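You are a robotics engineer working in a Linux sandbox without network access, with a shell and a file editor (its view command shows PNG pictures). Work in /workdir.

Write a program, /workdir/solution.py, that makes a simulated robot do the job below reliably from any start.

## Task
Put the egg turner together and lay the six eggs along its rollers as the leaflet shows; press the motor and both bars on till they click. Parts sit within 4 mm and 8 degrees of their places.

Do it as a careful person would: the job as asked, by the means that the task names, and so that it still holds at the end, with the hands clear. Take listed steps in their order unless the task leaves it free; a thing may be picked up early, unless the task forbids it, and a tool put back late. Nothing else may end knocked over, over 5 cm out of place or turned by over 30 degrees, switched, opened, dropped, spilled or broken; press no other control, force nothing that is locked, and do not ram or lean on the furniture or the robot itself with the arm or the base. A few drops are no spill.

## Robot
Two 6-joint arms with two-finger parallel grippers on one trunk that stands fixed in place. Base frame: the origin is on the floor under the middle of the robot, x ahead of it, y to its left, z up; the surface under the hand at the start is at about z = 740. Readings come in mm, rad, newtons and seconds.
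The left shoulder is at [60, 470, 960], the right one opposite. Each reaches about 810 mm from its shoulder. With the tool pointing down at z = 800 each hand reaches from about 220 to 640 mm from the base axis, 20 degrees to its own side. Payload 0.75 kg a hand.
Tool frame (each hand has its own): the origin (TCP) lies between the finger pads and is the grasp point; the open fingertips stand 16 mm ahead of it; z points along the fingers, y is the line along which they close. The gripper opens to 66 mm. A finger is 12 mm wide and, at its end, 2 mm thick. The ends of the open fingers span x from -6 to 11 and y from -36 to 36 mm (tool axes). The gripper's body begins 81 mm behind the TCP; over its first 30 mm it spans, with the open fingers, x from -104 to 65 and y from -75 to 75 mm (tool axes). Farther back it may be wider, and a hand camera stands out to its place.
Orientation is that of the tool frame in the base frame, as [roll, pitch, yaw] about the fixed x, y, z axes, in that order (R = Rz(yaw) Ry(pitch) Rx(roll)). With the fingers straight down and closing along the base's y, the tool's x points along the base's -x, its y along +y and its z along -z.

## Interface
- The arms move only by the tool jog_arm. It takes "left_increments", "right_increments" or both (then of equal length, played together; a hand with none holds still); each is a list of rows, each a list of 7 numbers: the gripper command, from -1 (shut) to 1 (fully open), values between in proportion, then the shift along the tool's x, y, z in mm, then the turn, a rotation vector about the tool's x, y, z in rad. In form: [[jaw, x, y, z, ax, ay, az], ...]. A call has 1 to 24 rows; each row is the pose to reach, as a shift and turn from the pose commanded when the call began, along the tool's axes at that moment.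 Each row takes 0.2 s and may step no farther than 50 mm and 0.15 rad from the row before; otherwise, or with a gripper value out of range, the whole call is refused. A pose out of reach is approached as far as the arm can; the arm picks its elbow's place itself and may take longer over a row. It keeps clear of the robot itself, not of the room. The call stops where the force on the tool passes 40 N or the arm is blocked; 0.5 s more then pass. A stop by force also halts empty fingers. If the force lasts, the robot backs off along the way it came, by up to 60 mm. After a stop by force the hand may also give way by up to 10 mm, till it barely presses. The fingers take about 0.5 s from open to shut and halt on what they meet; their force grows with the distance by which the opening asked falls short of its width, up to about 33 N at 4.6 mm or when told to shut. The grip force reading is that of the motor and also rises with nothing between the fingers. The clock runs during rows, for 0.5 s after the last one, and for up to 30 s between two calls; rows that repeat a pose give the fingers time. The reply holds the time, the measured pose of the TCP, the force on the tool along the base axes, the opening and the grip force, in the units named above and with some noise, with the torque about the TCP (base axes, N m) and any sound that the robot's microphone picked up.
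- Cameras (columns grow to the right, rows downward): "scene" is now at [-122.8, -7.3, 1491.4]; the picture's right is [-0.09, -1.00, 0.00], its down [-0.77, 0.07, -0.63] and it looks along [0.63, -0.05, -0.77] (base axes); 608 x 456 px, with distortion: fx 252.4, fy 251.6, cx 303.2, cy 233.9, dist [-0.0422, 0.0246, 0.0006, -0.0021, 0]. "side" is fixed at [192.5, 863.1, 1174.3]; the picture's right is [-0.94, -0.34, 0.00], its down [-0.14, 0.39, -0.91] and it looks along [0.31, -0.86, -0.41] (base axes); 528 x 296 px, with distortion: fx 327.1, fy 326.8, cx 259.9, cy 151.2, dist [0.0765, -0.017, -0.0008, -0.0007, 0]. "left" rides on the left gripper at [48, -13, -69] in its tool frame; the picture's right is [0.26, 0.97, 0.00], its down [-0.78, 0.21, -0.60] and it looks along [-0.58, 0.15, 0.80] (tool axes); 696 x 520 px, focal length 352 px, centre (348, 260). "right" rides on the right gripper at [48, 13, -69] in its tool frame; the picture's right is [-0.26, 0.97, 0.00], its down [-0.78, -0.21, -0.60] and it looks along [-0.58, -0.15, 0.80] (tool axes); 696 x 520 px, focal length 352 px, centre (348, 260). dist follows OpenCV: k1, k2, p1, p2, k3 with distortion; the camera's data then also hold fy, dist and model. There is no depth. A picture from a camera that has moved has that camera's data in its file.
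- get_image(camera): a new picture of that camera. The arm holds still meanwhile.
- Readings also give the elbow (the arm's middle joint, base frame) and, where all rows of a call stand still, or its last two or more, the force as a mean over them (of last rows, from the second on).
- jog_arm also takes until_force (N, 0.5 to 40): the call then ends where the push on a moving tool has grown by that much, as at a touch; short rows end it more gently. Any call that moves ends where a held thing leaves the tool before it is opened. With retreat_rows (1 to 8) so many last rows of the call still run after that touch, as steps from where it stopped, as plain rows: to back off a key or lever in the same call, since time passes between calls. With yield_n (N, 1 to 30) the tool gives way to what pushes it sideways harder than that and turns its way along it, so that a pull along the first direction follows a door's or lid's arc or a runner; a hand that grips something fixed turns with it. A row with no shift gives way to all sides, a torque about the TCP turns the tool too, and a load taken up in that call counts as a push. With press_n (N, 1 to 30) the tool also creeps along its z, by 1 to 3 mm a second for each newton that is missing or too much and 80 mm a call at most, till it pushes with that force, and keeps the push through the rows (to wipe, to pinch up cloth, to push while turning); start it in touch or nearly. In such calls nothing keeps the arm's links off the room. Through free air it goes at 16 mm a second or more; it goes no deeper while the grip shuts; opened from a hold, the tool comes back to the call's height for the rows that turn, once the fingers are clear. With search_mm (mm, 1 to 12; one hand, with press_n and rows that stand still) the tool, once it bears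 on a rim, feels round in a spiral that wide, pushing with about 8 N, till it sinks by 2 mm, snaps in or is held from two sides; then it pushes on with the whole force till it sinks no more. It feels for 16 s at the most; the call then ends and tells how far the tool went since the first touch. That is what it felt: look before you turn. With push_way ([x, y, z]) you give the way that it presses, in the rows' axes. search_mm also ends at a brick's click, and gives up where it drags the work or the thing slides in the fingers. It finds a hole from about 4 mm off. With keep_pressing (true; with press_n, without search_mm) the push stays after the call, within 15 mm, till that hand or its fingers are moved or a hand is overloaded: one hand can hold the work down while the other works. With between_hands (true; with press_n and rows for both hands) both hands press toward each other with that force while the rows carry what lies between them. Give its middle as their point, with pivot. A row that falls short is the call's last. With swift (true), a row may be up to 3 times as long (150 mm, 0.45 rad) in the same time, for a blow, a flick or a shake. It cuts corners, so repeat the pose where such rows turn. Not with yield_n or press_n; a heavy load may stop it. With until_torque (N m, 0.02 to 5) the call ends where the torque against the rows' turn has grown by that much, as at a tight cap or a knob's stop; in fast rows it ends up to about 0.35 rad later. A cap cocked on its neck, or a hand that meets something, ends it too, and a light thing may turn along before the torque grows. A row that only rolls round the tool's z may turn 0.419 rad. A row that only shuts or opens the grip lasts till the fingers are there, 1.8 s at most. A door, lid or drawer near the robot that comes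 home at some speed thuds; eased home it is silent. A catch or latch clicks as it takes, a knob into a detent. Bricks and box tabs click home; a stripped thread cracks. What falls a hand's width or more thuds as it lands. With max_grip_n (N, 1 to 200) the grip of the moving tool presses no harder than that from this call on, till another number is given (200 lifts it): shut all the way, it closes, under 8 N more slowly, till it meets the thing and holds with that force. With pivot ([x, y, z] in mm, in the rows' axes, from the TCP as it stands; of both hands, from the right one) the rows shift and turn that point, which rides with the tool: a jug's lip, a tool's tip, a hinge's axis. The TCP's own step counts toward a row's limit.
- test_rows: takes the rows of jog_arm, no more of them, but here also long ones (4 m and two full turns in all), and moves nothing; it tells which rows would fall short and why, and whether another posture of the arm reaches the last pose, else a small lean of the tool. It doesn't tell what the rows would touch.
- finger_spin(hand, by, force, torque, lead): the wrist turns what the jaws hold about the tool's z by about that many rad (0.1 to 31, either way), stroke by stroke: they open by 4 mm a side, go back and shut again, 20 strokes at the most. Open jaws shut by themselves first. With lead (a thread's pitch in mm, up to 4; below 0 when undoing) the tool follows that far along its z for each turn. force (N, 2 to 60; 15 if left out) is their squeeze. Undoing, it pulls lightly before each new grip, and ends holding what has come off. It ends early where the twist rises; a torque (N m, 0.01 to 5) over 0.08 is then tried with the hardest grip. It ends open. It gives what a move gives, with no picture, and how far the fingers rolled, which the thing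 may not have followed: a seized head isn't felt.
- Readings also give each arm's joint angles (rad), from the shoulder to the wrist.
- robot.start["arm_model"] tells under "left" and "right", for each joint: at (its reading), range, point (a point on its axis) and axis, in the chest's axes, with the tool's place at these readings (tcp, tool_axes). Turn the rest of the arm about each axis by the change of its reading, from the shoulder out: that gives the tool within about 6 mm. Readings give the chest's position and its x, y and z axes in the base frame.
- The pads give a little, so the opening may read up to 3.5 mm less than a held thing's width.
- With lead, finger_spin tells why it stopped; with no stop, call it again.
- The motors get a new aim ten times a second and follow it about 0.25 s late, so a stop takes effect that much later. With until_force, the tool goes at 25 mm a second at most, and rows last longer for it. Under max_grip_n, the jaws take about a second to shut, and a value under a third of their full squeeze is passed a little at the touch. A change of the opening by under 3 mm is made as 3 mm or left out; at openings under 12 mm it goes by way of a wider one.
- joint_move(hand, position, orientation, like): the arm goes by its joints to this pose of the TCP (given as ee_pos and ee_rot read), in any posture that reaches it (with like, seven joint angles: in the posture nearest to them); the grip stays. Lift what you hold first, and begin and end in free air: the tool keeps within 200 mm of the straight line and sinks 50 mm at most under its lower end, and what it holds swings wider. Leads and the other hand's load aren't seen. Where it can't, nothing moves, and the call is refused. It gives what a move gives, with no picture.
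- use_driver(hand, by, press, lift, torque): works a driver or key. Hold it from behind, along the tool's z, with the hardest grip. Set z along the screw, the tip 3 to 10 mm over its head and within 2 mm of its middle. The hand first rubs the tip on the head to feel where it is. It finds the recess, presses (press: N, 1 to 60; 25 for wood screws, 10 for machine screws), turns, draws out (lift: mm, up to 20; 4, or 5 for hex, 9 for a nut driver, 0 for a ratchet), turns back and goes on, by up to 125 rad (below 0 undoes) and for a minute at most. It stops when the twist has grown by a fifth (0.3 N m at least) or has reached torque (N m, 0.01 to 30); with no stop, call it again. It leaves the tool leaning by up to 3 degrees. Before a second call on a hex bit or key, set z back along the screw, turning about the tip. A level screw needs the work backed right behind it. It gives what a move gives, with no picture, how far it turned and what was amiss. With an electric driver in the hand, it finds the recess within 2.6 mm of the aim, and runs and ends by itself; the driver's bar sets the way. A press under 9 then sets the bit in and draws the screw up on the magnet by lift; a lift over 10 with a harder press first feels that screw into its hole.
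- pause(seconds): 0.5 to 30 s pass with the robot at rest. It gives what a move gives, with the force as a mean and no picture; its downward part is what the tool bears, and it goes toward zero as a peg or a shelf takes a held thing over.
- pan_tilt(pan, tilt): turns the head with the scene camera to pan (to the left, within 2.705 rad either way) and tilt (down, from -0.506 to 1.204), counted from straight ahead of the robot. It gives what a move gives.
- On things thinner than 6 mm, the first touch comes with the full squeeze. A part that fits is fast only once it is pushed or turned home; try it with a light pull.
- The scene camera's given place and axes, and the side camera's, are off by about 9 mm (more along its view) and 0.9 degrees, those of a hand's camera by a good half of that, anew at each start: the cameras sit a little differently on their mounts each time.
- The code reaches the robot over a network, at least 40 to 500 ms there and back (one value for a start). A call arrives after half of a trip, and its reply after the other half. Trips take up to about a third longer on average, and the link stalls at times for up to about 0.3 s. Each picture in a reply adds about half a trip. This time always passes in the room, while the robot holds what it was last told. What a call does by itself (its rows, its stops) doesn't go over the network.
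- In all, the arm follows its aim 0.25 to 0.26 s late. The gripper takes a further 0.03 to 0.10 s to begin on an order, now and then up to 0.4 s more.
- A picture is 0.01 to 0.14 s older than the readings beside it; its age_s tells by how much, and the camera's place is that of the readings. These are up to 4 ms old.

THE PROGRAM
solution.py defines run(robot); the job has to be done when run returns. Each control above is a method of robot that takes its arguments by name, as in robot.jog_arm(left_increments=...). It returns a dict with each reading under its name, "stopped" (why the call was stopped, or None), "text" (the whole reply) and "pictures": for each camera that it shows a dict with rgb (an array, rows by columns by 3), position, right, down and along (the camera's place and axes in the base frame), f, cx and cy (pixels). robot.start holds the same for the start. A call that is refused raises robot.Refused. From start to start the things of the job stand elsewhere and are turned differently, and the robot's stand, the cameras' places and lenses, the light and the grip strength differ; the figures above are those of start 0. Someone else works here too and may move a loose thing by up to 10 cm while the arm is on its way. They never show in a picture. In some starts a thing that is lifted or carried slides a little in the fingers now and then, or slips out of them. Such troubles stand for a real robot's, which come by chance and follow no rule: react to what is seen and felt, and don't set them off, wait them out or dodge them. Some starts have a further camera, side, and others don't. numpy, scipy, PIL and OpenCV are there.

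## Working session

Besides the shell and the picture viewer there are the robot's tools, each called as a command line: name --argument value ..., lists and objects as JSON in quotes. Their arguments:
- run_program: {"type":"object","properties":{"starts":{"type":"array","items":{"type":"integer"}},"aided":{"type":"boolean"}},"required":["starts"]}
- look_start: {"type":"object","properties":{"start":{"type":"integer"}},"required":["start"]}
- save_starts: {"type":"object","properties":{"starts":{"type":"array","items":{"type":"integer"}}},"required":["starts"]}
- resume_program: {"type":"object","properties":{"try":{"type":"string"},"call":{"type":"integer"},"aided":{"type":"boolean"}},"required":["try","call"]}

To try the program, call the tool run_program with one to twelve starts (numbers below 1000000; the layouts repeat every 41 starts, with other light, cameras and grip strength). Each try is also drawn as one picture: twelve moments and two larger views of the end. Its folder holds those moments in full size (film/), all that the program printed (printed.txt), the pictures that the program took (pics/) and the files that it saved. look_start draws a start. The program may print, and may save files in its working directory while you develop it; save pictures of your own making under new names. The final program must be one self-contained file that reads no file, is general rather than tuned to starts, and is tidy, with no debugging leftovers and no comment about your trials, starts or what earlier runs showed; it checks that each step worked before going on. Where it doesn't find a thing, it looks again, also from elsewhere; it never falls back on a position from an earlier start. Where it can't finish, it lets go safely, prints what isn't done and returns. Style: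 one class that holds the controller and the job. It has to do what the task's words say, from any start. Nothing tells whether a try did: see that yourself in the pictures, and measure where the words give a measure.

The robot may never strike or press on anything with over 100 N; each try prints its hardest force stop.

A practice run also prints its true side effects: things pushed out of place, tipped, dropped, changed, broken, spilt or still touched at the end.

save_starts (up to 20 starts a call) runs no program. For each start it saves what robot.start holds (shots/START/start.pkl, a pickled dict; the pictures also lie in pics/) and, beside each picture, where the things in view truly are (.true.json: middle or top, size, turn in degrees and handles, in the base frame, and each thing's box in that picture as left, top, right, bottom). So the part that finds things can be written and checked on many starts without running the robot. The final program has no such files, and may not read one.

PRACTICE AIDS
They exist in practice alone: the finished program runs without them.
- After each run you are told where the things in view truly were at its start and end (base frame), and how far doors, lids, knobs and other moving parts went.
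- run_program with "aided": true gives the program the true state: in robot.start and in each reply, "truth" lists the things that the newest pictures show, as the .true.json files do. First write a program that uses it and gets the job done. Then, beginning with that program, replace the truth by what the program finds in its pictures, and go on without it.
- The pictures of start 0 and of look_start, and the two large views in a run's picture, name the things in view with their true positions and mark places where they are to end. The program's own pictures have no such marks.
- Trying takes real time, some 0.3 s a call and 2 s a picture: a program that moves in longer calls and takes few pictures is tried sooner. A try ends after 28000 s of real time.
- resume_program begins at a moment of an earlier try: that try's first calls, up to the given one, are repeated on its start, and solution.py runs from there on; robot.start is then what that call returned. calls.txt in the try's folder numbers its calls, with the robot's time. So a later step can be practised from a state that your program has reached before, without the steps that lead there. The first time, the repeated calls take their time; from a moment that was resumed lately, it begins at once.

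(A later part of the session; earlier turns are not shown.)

```bash
cd /workdir && ls && ls resume.txt 2>/dev/null; df -h . | tail -1
```

```text
__pycache__
a.txt
b.txt
ba1.py
ba3.pkl
bk.py
bk2.py
build.py
cal1.pkl
cal1.py
cal2.py
cal3.py
cf.py
cf2.py
ck.py
cs.py
devhook.py
devlib.py
dk.py
dt.py
dv.py
e1.py
ed.py
eg.py
ev.py
exp1.py
exp2.py
fing0.py
fing1.pkl
fing1.py
fing2.pkl
fing2.py
fing3.pkl
fing3.py
fm.py
fr1.pkl
fr1.py
fr2.pkl
fr2.py
fr2b.pkl
fr3.py
fr4.pkl
fr4.py
gb.py
geo.py
hb.py
hs.py
hs2.py
js1.py
js2.py
js3.py
js4.py
js5.py
kin.py
ld.py
lf.py
lg.sh
lg2.sh
lib.py
log.txt
md.py
mo.py
mo2.py
mont.py
ms.py
mv.py
nb.py
old
or2.py
or3.py
ortho.py
ov.py
pics
plot.py
pm1.py
pm2.py
pm3.py
pr.py
pt.py
runs
rv.py
s1.pkl
s2.pkl
shots
show.py
sm.py
solution.py
src
st.py
start0
sv.py
sv2.py
sv3.py
t1.py
t10.py
t11.py
t12.py
t13.py
t14.py
t15.py
t16.py
t17.py
t18.py
t19.py
t2.py
t3.py
t4.py
t5.py
t6.py
t7.py
t8.py
t9.py
tf.py
th.py
tm.py
tp.py
truth.py
v
why.py
x_base.py
x_probe.py
x_short.py
/dev/vda        252G   12G   70G  15% /
```

```bash
cd /workdir && python build.py final && wc solution.py && grep -n "^class \|^def \|^import \|^from " solution.py | head -120 && cat build.py
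```

```text
  2051  13472 107451 solution.py
7:from functools import lru_cache
8:from itertools import product
10:import cv2
11:import numpy as np
12:from scipy.optimize import least_squares
13:from scipy.spatial import ConvexHull
14:from scipy.spatial.transform import Rotation
20:class Record:
27:class Trouble(Exception):
31:class Lost(Trouble):
37:def unit(v):
41:def pose(place=(0, 0, 0), axes=None):
49:def spin(vector):
53:def turn_of(axes):
57:def screw(step):
61:def inverse(at):
65:def apply(at, points):
69:def shifted(at, by):
73:def nudged(at, step):
78:def offset(start, end):
83:def along(axis, up=Z):
102:def forward(hand, joints):
110:def backward(hand, tools):
128:def jacobian(hand, joints):
134:def pose_for(arm, joints):
139:def joints_for(arm, tools):
144:def strain(arm, tools):
153:def wobble(arm, tools):
162:def lag(hand, joints, sense):
175:def convex(corners, step=2.5):
191:def box(xs, ys, zs):
195:def circle(at, place, radius, step=2.0):
201:def lathe(profile, at=np.eye(4), rims=(), smooth=False, step=2.0):
220:def upright(x, y, z=0):
224:def solids_of(corners, planes):
233:def shape(*pieces, marks=()):
248:def distance(solids, points, beyond=30.0):
259:def hidden(solids, eye, points, skin=0.25):
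275:def outline(model, eye):
297:def pixels(points):
301:def sample(image, spots):
308:def slopes(image, blur):
314:def view_slopes(view, colour):
321:def rimmed(mask):
325:def silhouette(model, seen, grow=0):
339:def contour(model, at, view, others=(), most=900):
359:def outward(model, line):
366:def edge_profiles(view, line, reach, colour, signs):
382:def matches(where, strength, expected, spread):
389:def fit(model, at, views, loose, reaches=(12, 5, 3), others=(), colour=None, axes=np.eye(3), prior=None):
437:def stroke(start, end, count):
443:def fingers(opening):
461:def wire(corners, step):
468:def finger_points():
497:def wall(x, ends, slots):
503:def build_frame():
515:def build_holders():
528:def rod(start, end, radius, **options):
532:def build_toothed_gear():
538:def build_roller():
545:def build_motor():
554:def build_bar(half_width, pegs):
561:def build_thermometer():
566:def build_egg():
578:def ramp(value, low, high):
599:def shades(view):
604:def table_colour(view):
618:def colour_map(view, name):
622:def blobs(view, name, least):
630:def on_plane(view, spots, height):
637:def pitched(degrees):
641:def grips(point, closing, leans, depth, width, cost=0.0, lean_cost=0.0, pointing=-Z, rough=False):
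655:def bar_grips(half_width):
668:def kind(name, model, colour, seats, grasps, rests, engage, most_drop, **options):
734:def upturned(own, at):
739:def misfit(own, at, goal):
748:def seat_of(own, at, frame):
765:def footprint(model, at, size=CELLS.shape[:2], corner=CORNER):
773:def disc(radius):
777:def mosaic(views, colour, height):
790:def tall_things(views, beyond):
806:def top_of(model, at):
821:def ground_of(tall, things, *without):
832:def under(ground, places, margin):
842:def spread_out(poses, points):
846:def lift(ground, poses, points, margin, air=0.0, deck=(0, 0)):
859:def thing_of(own, at):
863:def best_views(views, own, at, most=3):
876:def near(things, own, at):
883:def merit(own, result):
889:def identify(own, guesses, views, others):
908:def refit(own, at, views, others, slack, turns, axes=np.eye(3)):
919:def refit_part(own, at, views, others, slack):
925:def settled(own, at):
931:def true_axis(own, at, views, others):
943:def pointed(at, views, others):
953:def by_teeth(at, view):
962:def fills(own, at, view, alike):
974:def ends_of(own, at):
979:def shows_ends(own, at, view):
987:def slid_along(own, at, view):
1001:def lying(own):
1010:def search(own, wanted, views, things, allowed, least=SURE):
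1055:def headroom(ground, arm, tools, openings, close, wide):
1066:def approaches(own, at, arm, ground, grasps, drops=(0, 0)):
1089:def cheapest(options):
1093:def picks_of(own, at, ground, arms):
1097:def drops_of(own, seat):
1102:def places_of(own, goal, ground, arms, seat=None):
1106:def best_move(thing, picks, places, goal, seat=None):
1114:def free_spots(thing, ground, holders, handlers, least_way=0):
1141:def by_free_spot(thing, ground, holders, picks, onward=()):
1160:def ease(picks):
1164:def make_room(thing, things, tall, arms):
1180:def fetch_early(things, tall, arms):
1196:def plan(own, things, tall, arms):
1236:def leaning(tilt, toward, heading):
1248:def blind_spots(mount, opening):
1252:def sighting(view, target, found):
1259:class EggTurner:
import glob,sys
def text(): return ''.join(open(f).read() for f in sorted(glob.glob('/workdir/src/*.py')))
open('/workdir/lib.py','w').write(text())
if len(sys.argv)>1:
    t=text()
    if sys.argv[1]=='dev': t+='\n\n'+open('/workdir/devhook.py').read()
    for f in sys.argv[2:]: t+='\n\n'+open(f).read()
    open('/workdir/solution.py','w').write(t)
```

```bash
cd /workdir && cat src/n_job.py | sed -n 1,420p
```

```text
    # ------------------------------------------------------------ keeping track of things

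    def parts(self, own):
        return [thing for thing in self.things if thing.kind is own]

    def others(self, thing):
        return near([other for other in self.things if other is not thing], thing.kind, thing.at)

    def set_frame(self, at):
        """Move the frame, and all that is seated in it."""
        frame = self.things[0]
        at = pose((*at[:2, 3], TABLE), along(at[:3, 0] * [1, 1, 0]))
        change = at @ inverse(frame.at)
        for thing in self.things:
            if thing.seat is not None:
                thing.at = change @ thing.at
        frame.at = self.frame = at

    def see_frame(self, view, slack=6):
        """Check on the frame. Returns False only where enough of it should show and it is not there."""
        others = self.others(self.things[0])
        close = fit(FRAME, self.frame, [view], (0.5, 0.5, 0.4, 0.001, 0.001, 0.002), (5, 3, 3), others)
        if close.count > 100 and close.score < 0.85:
            moved = refit(FRAME_KIND, self.frame, [view], others, (slack, slack, 0.1), (0.001, 0.001, slack / 300))
            if moved.count > 100 and moved.score > max(close.score + 0.14, 0.75):
                self.set_frame(moved.at)
                return True
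        if close.score > 0.7:
            self.set_frame(nudged(self.frame, offset(self.frame, close.at) * close.count / (close.count + 400)))
        return close.score > 0.5 or close.count < 200

    def see_part(self, thing, views, slack):
        """Refit a part. Its depth and tilt in a picture are least certain, so prefer a pose in which it would rest."""
        own, before, others = thing.kind, thing.at, self.others(thing)
        free = refit_part(own, before, views, others, slack)
        seen = free.count >= 20 and (free.score > 0.6 or own is IDLER and fills(own, free.at, views[-1], ()))
        if seen:
            at = upturned(own, free.at)
            ray = views[-1].camera[:3, 3] - at[:3, 3]
            for rest in self.resting(thing, at):
                start = pose(at[:3, 3] + ray * (rest[2, 3] - at[2, 3]) / max(ray[2], 50), rest[:3, :3])
                result = fit(own.model, start, views, (3, 3, 0.3, 0.003, 0.003, 0.1), (5, 3, 3), others)
                if result.score > free.score - own.noise:
                    at = upturned(own, result.at)
                    break
            if own.long:
                lengthwise = free.at if shows_ends(own, at, views[-1]) else before
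                at = shifted(at, at[:3, 1] * (at[:3, 1] @ (lengthwise - at)[:3, 3]))
                at = shifted(at, at[:3, 1] * slid_along(own, at, views[-1]))
            thing.at, thing.seat = at, seat_of(own, at, self.frame)
        return self.see_idler_seat(thing, before, views[-1]) or seen if own is IDLER else seen

    def see_idler_seat(self, thing, near_to, view):
        """A gear's teeth give edges everywhere, so tell by its colour whether it lies in a seat."""
        alike = [other.at for other in self.parts(IDLER) if other is not thing]
        for k, seat in enumerate(IDLER.seats):
            if np.linalg.norm((self.frame @ seat - near_to)[:3, 3]) < 14 and fills(IDLER, self.frame @ seat, view, alike):
                thing.at, thing.seat = thing.at if thing.seat == k else self.frame @ seat, k
                return True
        thing.seat = None
        return False

    def resting(self, thing, at):
        """The poses near a given one in which a part would be borne by a seat, or by what is under it."""
        own, poses = thing.kind, []
        tilts = [at] if own is EGG else [settled(own, at), at]
        for seat in own.seats:
            if np.linalg.norm((self.frame @ seat - at)[:3, 3]) < 9:
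                poses += [shifted(tilts[0], Z * (self.frame @ seat - at)[2, 3])]
        ground = self.ground(thing)
        for tilt in tilts:
            shaken = np.array([shifted(tilt, (x, y, 0)) for x, y in product((-2, -1, 0, 1, 2), repeat=2)])
            rise = lift(ground, shaken, own.skin, 0).min()
            if abs(rise) < 7:
                poses.append(shifted(tilt, Z * rise))
        return poses

    def recognise(self, thing, view):
        """Make sure, from close by, which way round a part lies."""
        own, middle = thing.kind, apply(thing.at, thing.kind.middle)
        guesses = [thing.at, pose(middle) @ HALF_TURN @ pose(-middle) @ thing.at]
        if len(lying(own)) < 30:
            poses = np.array([shifted(at, middle * [1, 1, 0]) for at in lying(own)])
            rises = lift(self.ground(thing), poses, own.skin, 0)
            guesses += [shifted(at, Z * rise) for at, rise in zip(poses, rises) if rise < 15]
        others = self.others(thing)
        rival, known = identify(own, guesses, [view], others), refit_part(own, thing.at, [view], others, 6)
        if rival.score > max(merit(own, known) + 0.03, 0.6):
            thing.at = upturned(own, rival.at)
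        return self.see_part(thing, [view], 6)

    def see_around(self, thing, view):
        """Bring what lies round a part up to date."""
        def within(other, reach):
            points = apply(inverse(other.at) @ thing.at, thing.kind.skin[::9])
            return distance(other.kind.model.solids, points, reach).min() < reach

        if within(self.things[0], 50):
            self.see_frame(view)
        for other in self.things[2:]:
            if other is not thing and other.seat is None and within(other, 35):
                self.see_part(other, [view], 4)

    def see_held(self, arm, view):
        """Refit what a hand holds; it can slide between the pads and turn about their closing line."""
        held, tool = arm.held, self.tool(arm)
        own, before, pad = held.thing.kind, held.thing.at, pose(PAD - Z * 4)
        result = refit(own, before, [view], (), (3, 0.5, 2), (0.01, 0.01, 0.01), tool[:3, :3])
        slides = product([0] if own.long else (0, -6, 6), (0, 6), (0, -0.15, 0.15, -0.3, 0.3))
        for x, z, turn in [(0, 0, 0)] if result.score > 0.8 else slides:
            start = tool @ pad @ screw(np.array([x, 0, z, 0, turn, 0])) @ inverse(pad) @ held.at
            other = fit(own.model, start, [view], (4, 0.5, 4, 0.02, 0.1, 0.02), (16, 8, 4, 3), axes=tool[:3, :3])
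            if other.count >= 20 and other.score > result.score + (0.2 if own is EGG else own.noise):
                result = other
        if result.score > 0.55 or own is IDLER:
            at = by_teeth(result.at, view) if own is IDLER else result.at
            if own.long:  # a bar's end shows at too flat an angle for more than a comparison with the first look
                slid = at[:3, 1] @ (at - before)[:3, 3]
                held.bias = slid if held.bias is None else held.bias
                at = shifted(at, -at[:3, 1] * (held.bias if abs(slid - held.bias) > 3 else slid))
                at = shifted(at, at[:3, 1] * slid_along(own, at, view))
            held.thing.at, held.at = at, inverse(tool) @ at

    def see_egg(self, thing, views):
        """Tell from two pictures how an egg is pitched and which end is the pointed one."""
        others = self.others(thing)
        thing.at = pointed(true_axis(EGG, thing.at, views, others), views, others)
        thing.seat = seat_of(EGG, thing.at, self.frame)

    def look_across(self, arm, thing, view):
        """Take a second picture of a part, from the side of its length that tells the most."""
        across = np.arctan2(thing.at[1, 0], thing.at[0, 0]) + np.pi / 2
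        tools = [self.vantage(arm, thing.at[:3, 3], 190, leaning(0.5, toward, toward + np.pi + aside))
                 for toward in (across, across + np.pi) for aside in (-1.2, 0, 1.2)]

        def shown(tool):
            rays = [unit(thing.at[:3, 3] - camera[:3, 3]) for camera in (view.camera, tool @ arm.mount)]
            return abs(np.cross(*rays) @ thing.at[:3, 0]) - 0.1 * strain(arm, tool)

        self.go(arm, max(tools, key=shown))
        return self.look(arm)

    def inspect(self):
        """Look at the frame from both sides and check all that has been laid into it and is not yet held in."""
        closed = any(thing.seat is not None for thing in self.parts(GEAR_BAR))
        laid = [thing for thing in self.things if thing.seat is not None and not thing.pressed
                and not (closed and thing.kind in (IDLER, ROLLER))]
        views = []
        for arm in self.arms:
            self.set_jaws(arm, FULL_OPENING)
            self.go(arm, self.vantage(arm, apply(self.frame, Z * 30), 270, leaning(0.35, -arm.side * 1.5, arm.side * 1.6)))
            views.append(self.look(arm))
            if not self.see_frame(views[-1], 12):
                return False
        for thing in laid:
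            before = thing.at, thing.seat
            for view in views:
                thing.at, thing.seat = before
                if self.see_part(thing, [view], 3) and thing.seat is not None:
                    break
            else:
                thing.seat = None
            if thing.kind is EGG and thing.seat is not None:
                self.see_egg(thing, views)
        return True

    def overview(self, ahead=35, away=370):
        """Pictures that look down on the whole table, each time from other places."""
        aside, views = 28 * (self.overviews % 3), []
        self.overviews += 1
        spots = [self.frame[:3, 3] + [ahead, y - aside, 0] for y in range(-480, 620, 84)]
        for arm in self.arms:
            self.set_jaws(arm, FULL_OPENING)
            for spot in sorted((spot for spot in spots if arm.side * spot[1] > -70), key=lambda spot: arm.side * spot[1]):
                self.go(arm, self.vantage(arm, spot, away, leaning(0.25, arm.side * np.pi / 2, arm.side * np.pi / 2)))
                views.append(self.look(arm))
                views[-1].table = table_colour(views[-1])
            arm.table = np.median([view.table for view in views if view.arm is arm], 0)
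        return views

    def allowed(self):
        """The places on the table where a part may lie."""
        x, y = self.things[1].at[:2, 3]
        return (cv2.dilate(self.tall, disc(4)) == 0) & (CELLS[..., 0] > x + TABLE_EDGE - 12) & (np.abs(CELLS[..., 1] - y) < 680)

    def find_parts(self, views):
        """Find every part that is not yet seated, looking again from elsewhere for any that does not show."""
        self.things = self.things[:2] + [thing for thing in self.things[2:] if thing.seat is not None]
        for elsewhere, least in ((None, SURE), ((-50, 320), SURE), ((110, 320), LIKELY)):
            missing = [own for own in (GEAR_BAR, FRONT_BAR, ROLLER, EGG, IDLER, MOTOR, THERMOMETER)
                       if len(self.parts(own)) < len(own.seats)]
            views = views + self.overview(*elsewhere) if elsewhere and missing else views
            for own in missing:
                self.things += search(own, len(own.seats) - len(self.parts(own)), views, self.things, self.allowed(), least)

    def survey(self):
        """Find everything anew that may have moved."""
        if not self.inspect():
            for found in search(FRAME_KIND, 1, self.overview(), [], self.allowed(), LIKELY):
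                self.set_frame(found.at)
            if not self.inspect():
                raise Lost("the frame is not to be seen")
        self.find_parts(self.overview())

    # ------------------------------------------------------------ taking and setting down

    def draw_up(self, arm, by):
        now = self.tool(arm)
        self.glide(arm, self.above(arm, now, now[2, 3] + by), speed=8)

    def look_from(self, arm, tool):
        """Take a picture with the open hand at a pose, or as far above it as keeps it well clear."""
        self.go(arm, shifted(tool, Z * max(headroom(self.ground(), arm, tool[None], FULL_OPENING, 8, 8)[0] + 20, 0)))
        return self.look(arm)

    def size_up(self, move):
        """Look at a part from above, and plan its move anew by what shows."""
        arm, thing, own, tool = move.arm, move.thing, move.thing.kind, move.pick.tool
        self.set_jaws(arm, FULL_OPENING)
        level = leaning(0, 0, np.arctan2(tool[1, 0], tool[0, 0]))
        view = self.look_from(arm, self.vantage(arm, thing.at[:3, 3] + 70 * level[:, 0], 290, level) if own.long
                              else tool @ pose(Z * -55))
        self.see_around(thing, view)
        if not self.recognise(thing, view):
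            raise Lost(f"the {own.name} is not where it was")
        if own is EGG:
            self.see_egg(thing, [view, self.look_across(arm, thing, view)])
        if own.long:
            over_ends = [self.vantage(arm, end, 125, level, TABLE) for end in ends_of(own, thing.at)]
            nearest = min(over_ends, key=lambda at: strain(arm, at) + np.linalg.norm((at - tool)[:3, 3]) / 50)
            self.see_part(thing, [self.look_from(arm, nearest)], 4)
        ground = self.ground(thing)
        goal = move.goal if move.seat is None else self.frame @ own.seats[move.seat]
        places = places_of(own, goal, ground, [arm], move.seat)
        return view, best_move(thing, picks_of(own, thing.at, ground, [arm]), places, goal, move.seat)

    def pick(self, planned):
        """Take a part. Returns False where a close look shows that the move has to be planned anew."""
        arm, thing, own, seat = planned.arm, planned.thing, planned.thing.kind, planned.thing.seat
        first, move = self.size_up(planned)
        if move.cost > min(FEASIBLE, planned.cost + 2 * EASY) or thing.seat not in (None, seat):
            return False
        thing.tried[move.grasp] = 2 * thing.tried[move.grasp] + 2
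        grip, before = inverse(thing.at) @ move.pick.tool, thing.at
        low = ground_of(0 * self.tall, self.things)
        lifts = [headroom(low, arm, move.pick.tool[None], gap, 4, 4)[0] for gap in (0, 20, 40)]
        clear = max(rise for rise in lifts if rise < lifts[0] + 40)
        if headroom(self.ground(), arm, move.pick.tool[None], FULL_OPENING, 4, 4)[0] > clear + 7:
            self.set_jaws(arm, move.pick.opening)
        self.swing(arm, shifted(move.pick.tool, Z * (clear + 9)), 0)
        same_way = np.linalg.norm(offset(planned.pick.tool, move.pick.tool)[3:]) < 0.5 and not own.long
        if not self.see_part(thing, [first] * bool(same_way) + [self.look(arm)], 2):
            raise Lost(f"the {own.name} is not where it was")
        tool = nudged(before, misfit(own, before, thing.at)) @ grip
        if np.isnan(joints_for(arm, np.array([tool, shifted(tool, Z * (clear + 10))]))).any():
            return False
        self.set_jaws(arm, move.pick.opening)
        for _ in range(2):
            self.line_up(arm, shifted(tool, Z * clear), PAD[None], 1.0)
            if self.lower(arm, tool) < 3:
                break
        else:
            raise Trouble(f"the fingers met something beside the {own.name}")
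        miss = offset(np.eye(4), inverse(tool) @ self.tool(arm)) * [1, 0, 1, 0, 1, 0]
        self.set_jaws(arm, 0, own.force)
        grasp = own.grasps[move.grasp]
        if not -(0.65 * grasp.width if grasp.rough else 4.5) < arm.opening - grasp.width < 2.5:
            self.set_jaws(arm, move.pick.opening)
            raise Trouble(f"the {own.name} is not in the fingers")
        arm.held = Record(thing=thing, at=inverse(grip @ screw(miss)), width=arm.opening, origin=thing.at, bias=None)
        thing.seat = None
        if own.long:
            self.see_held(arm, self.look(arm))
        self.draw_up(arm, own.engage + 15)
        return True

    def ways_down(self, arm, goal, ground, seat=None):
        """How to have the tool so that what it holds is at a goal."""
        own, grasp = arm.held.thing.kind, Record(at=inverse(arm.held.at), width=arm.held.width)
        return approaches(own, goal, arm, ground, [grasp], drops_of(own, seat))[0]

    def way_down(self, arm, goal, seat):
        way = self.ways_down(arm, goal, self.ground(), seat)
        if way.cost > FEASIBLE:
            raise Trouble(f"the {arm.held.thing.kind.name} cannot be set down as it is held")
        return way

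    def take_aim(self, arm, at_frame):
        """Check on what a hand holds, and on the frame if that is where it goes."""
        self.check_grip(arm)
        view = self.look(arm)
        self.see_held(arm, view)
        if at_frame and not (self.see_frame(view) or self.see_frame(view, 15)):
            raise Lost("the frame is not where it was")

    def check_grip(self, arm):
        if arm.held and arm.opening < arm.held.width / 2:
            thing, arm.held = arm.held.thing, None
            self.things.remove(thing)
            raise Lost(f"the {thing.kind.name} slipped out of the fingers")

    def place(self, arm, goal, seat=None):
        """Set down what a hand holds. Where it lands on a rim, lift it, look, and try a little to the side."""
        thing, own, at_frame = arm.held.thing, arm.held.thing.kind, seat is not None
        spot = own.seats[seat] if at_frame else inverse(self.frame) @ goal
        for attempt, aside in enumerate(own.asides):
            if attempt % 3 == 0:
                way = self.way_down(arm, self.frame @ spot, seat)
                self.go(arm, shifted(way.tool, Z * (own.engage + (90 if attempt else 35))))
                self.take_aim(arm, at_frame)
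            way = self.way_down(arm, self.frame @ spot, seat)
            self.swing(arm, shifted(way.tool, Z * (own.engage + 9)), 0)
            self.take_aim(arm, at_frame)
            at = way.tool @ arm.held.at
            tool = nudged(at, misfit(own, at, self.frame @ shifted(spot, (*aside, 0)))) @ inverse(arm.held.at)
            self.line_up(arm, shifted(tool, Z * (own.engage + 1)), apply(arm.held.at, own.skin), 0.7)
            self.sounds = ""
            leeway = min(own.leeway, own.engage - 6 - way.lift) if at_frame else 8
            if self.lower(arm, shifted(tool, Z * way.lift)) < leeway:
                break
            self.glide(arm, shifted(tool, Z * (own.engage + 9)), speed=8)
        else:
            raise Trouble(f"the {own.name} does not go into its place")
        self.check_grip(arm)
        self.set_jaws(arm, way.opening)
        arm.held, thing.at = None, upturned(own, self.frame @ spot)
        thing.pressed = own.clicks and at_frame and self.clicked()
        self.draw_up(arm, 60 - way.lift)
        if headroom(self.ground(), arm, self.tool(arm)[None], FULL_OPENING, 4, 4)[0] < 0:
            self.set_jaws(arm, FULL_OPENING)
        view = self.look(arm)
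        if at_frame:
            self.see_frame(view)
        if not (self.see_part(thing, [view], 4) and (thing.seat is not None) == at_frame or self.recognise(thing, view)):
            raise Lost(f"the {own.name} did not stay where it was put")

    def put_aside(self, arm):
        """Set down what a hand holds on a free spot, or else where it came from."""
        ground = self.ground()
        spots = [*free_spots(arm.held.thing, ground, self.things[1].at, [{arm: 0}]), Record(at=arm.held.origin, cost=4)]
        self.place(arm, min(spots, key=lambda spot: spot.cost + self.ways_down(arm, spot.at, ground).cost).at)

    def clicked(self):
        return "snap" in self.sounds or "click" in self.sounds

    def push_down(self, thing, point):
        """Push on a point of a part with the shut fingertips, harder and harder. Returns whether it clicked."""
        spot = apply(thing.at, point)
        tools = ATTITUDES.copy()
        tools[:, :3, 3] = spot - tools[:, :3, :3] @ PAD
        costs = [wobble(arm, tools) + (np.arccos(-tools[:, 2, 2]) / 0.4) ** 2
                 + 10 * np.maximum(headroom(self.ground(), arm, tools, 0, 2, 8) - 4, 0) for arm in self.arms]
        side, k = np.unravel_index(np.argmin(costs), np.shape(costs))
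        arm = self.arms[side]
        self.set_jaws(arm, FULL_OPENING)
        self.go(arm, shifted(tools[k], Z * 35))
        if not self.see_frame(self.look(arm)):
            raise Lost("the frame is not where it was")
        tool = shifted(tools[k], apply(thing.at, point) - spot)
        self.set_jaws(arm, 0)
        self.line_up(arm, shifted(tool, Z * 4), PAD[None], 1.5)
        self.sounds = ""
        self.lower(arm, tool)
        start, rates = arm.command, jacobian(arm.hand, arm.read + arm.zero)[2]
        for force in range(4, 45, 4):
            if self.clicked() or not self.play(arm, [start - rates * force / STIFFNESS] * 2):
                break
        if not arm.astray:
            self.play(arm, [start])
        self.draw_up(arm, 50)
        return self.clicked()

    def press(self, thing):
        """Press a part home: in its middle, and if it does not click there, toward its ends too."""
        half, top = thing.kind.model.corners[:, 1:].max(0)
        for share in (0, 0.6, -0.6):
            if self.push_down(thing, np.array([0, share * half, top])):
                break
            if not self.inspect():
                raise Lost("the frame is not where it was")
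            if thing.seat is None:
                raise Trouble(f"the {thing.kind.name} is not in its place")
        else:
            self.doubts.append(f"the {thing.kind.name} is in its place and was pressed hard, but no click was heard")
        thing.pressed = True

    # ------------------------------------------------------------ the job

    def filled(self, own):
        return {thing.seat for thing in self.parts(own) if thing.seat is not None and (thing.pressed or not own.clicks)}

    def undone(self):
        """The kinds of part that are not all in place, in the leaflet's order."""
        return [own for own in KINDS if len(self.filled(own)) < len(own.seats)]

    def advance(self, own):
        """Do the next thing for a kind of part, and check the frame once the kind is complete."""
        proud = [thing for thing in self.parts(own) if own.clicks and thing.seat is not None]
        if proud:
            self.press(proud[0])
        else:
            move = fetch_early(self.things, self.tall, self.arms) or plan(own, self.things, self.tall, self.arms)
            if move is None:
                raise Lost(f"no {own.name} is seen that can be reached")
            if self.pick(move):
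                self.place(move.arm, move.goal, move.seat)
        if own not in self.undone() and not self.inspect():
            raise Lost("the frame is not where it was")

    def free_hands(self):
        """Get both hands clear of the work and empty."""
        for arm in self.arms:
            self.rise(arm, CLEAR_HEIGHT)
            self.check_grip(arm)
            if arm.held:
                self.put_aside(arm)

    def let_go(self, arm):
        """Lower whatever a hand still holds onto what is under it, and take the hand away."""
```

```bash
cd /workdir && cat src/n_job.py | sed -n 420,520p; cat src/z_run.py; head -35 solution.py
```

```text
        """Lower whatever a hand still holds onto what is under it, and take the hand away."""
        if arm.held:
            now = self.tool(arm)
            self.lower(arm, shifted(now, Z * lift(self.ground(), now[None], self.bulk(arm), 2, 1, arm.deck)[0]))
            self.set_jaws(arm, arm.held.width + 12)
            arm.held = None
        self.park(arm)

    def attempt(self, step, *arguments):
        """Carry out a step. Returns what went wrong, if anything did."""
        try:
            step(*arguments)
        except (Trouble, self.robot.Refused, ValueError) as trouble:
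            print(f"Trouble: {trouble}")
            return trouble
        return None

    def next_step(self):
        if not self.things:
            self.set_up()
        self.free_hands()
        if self.lost:
            self.survey()
            self.lost = False
        if self.undone():
            self.advance(self.undone()[0])

    def work(self):
        troubles, best = 0, 0
        for _ in range(MOST_STEPS):
            trouble = self.attempt(self.next_step)
            self.lost = self.lost or isinstance(trouble, (Lost, ValueError))
            done = sum(len(self.filled(own)) for own in KINDS)
            troubles, best = (troubles if done <= best else 0) + (trouble is not None), max(best, done)
            if troubles > MOST_TROUBLES or not (self.undone() or self.lost):
                break
        self.attempt(self.free_hands)
        for arm in self.arms:
            self.attempt(self.let_go, arm)
        for doubt in self.doubts:
            print(f"Not sure: {doubt}")
        print("Not done: " + ", ".join(own.name for own in self.undone()) if self.undone() else "Done.")


def run(robot):
    EggTurner(robot).work()
"""Put the egg turner together and lay the eggs on its rollers.

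The hand cameras first calibrate both arms on the frame and the racks. Each part is then found by its colour and edges,
carried by the hand that suits it best (by way of a free spot where need be), and checked in its seat, in the leaflet's
order: idler gears, rollers, motor, wide bar, narrow bar, thermometer, eggs.
"""
from functools import lru_cache
from itertools import product

import cv2
import numpy as np
from scipy.optimize import least_squares
from scipy.spatial import ConvexHull
from scipy.spatial.transform import Rotation

X, Y, Z = np.eye(3)
TABLE = 740.0


class Record:
    """A bundle of named values."""

    def __init__(self, **values):
        vars(self).update(values)


class Trouble(Exception):
    """A step did not work out."""


class Lost(Trouble):
    """Something has to be looked for anew."""


# ---------------------------------------------------------------- poses (4 x 4, mm)
```

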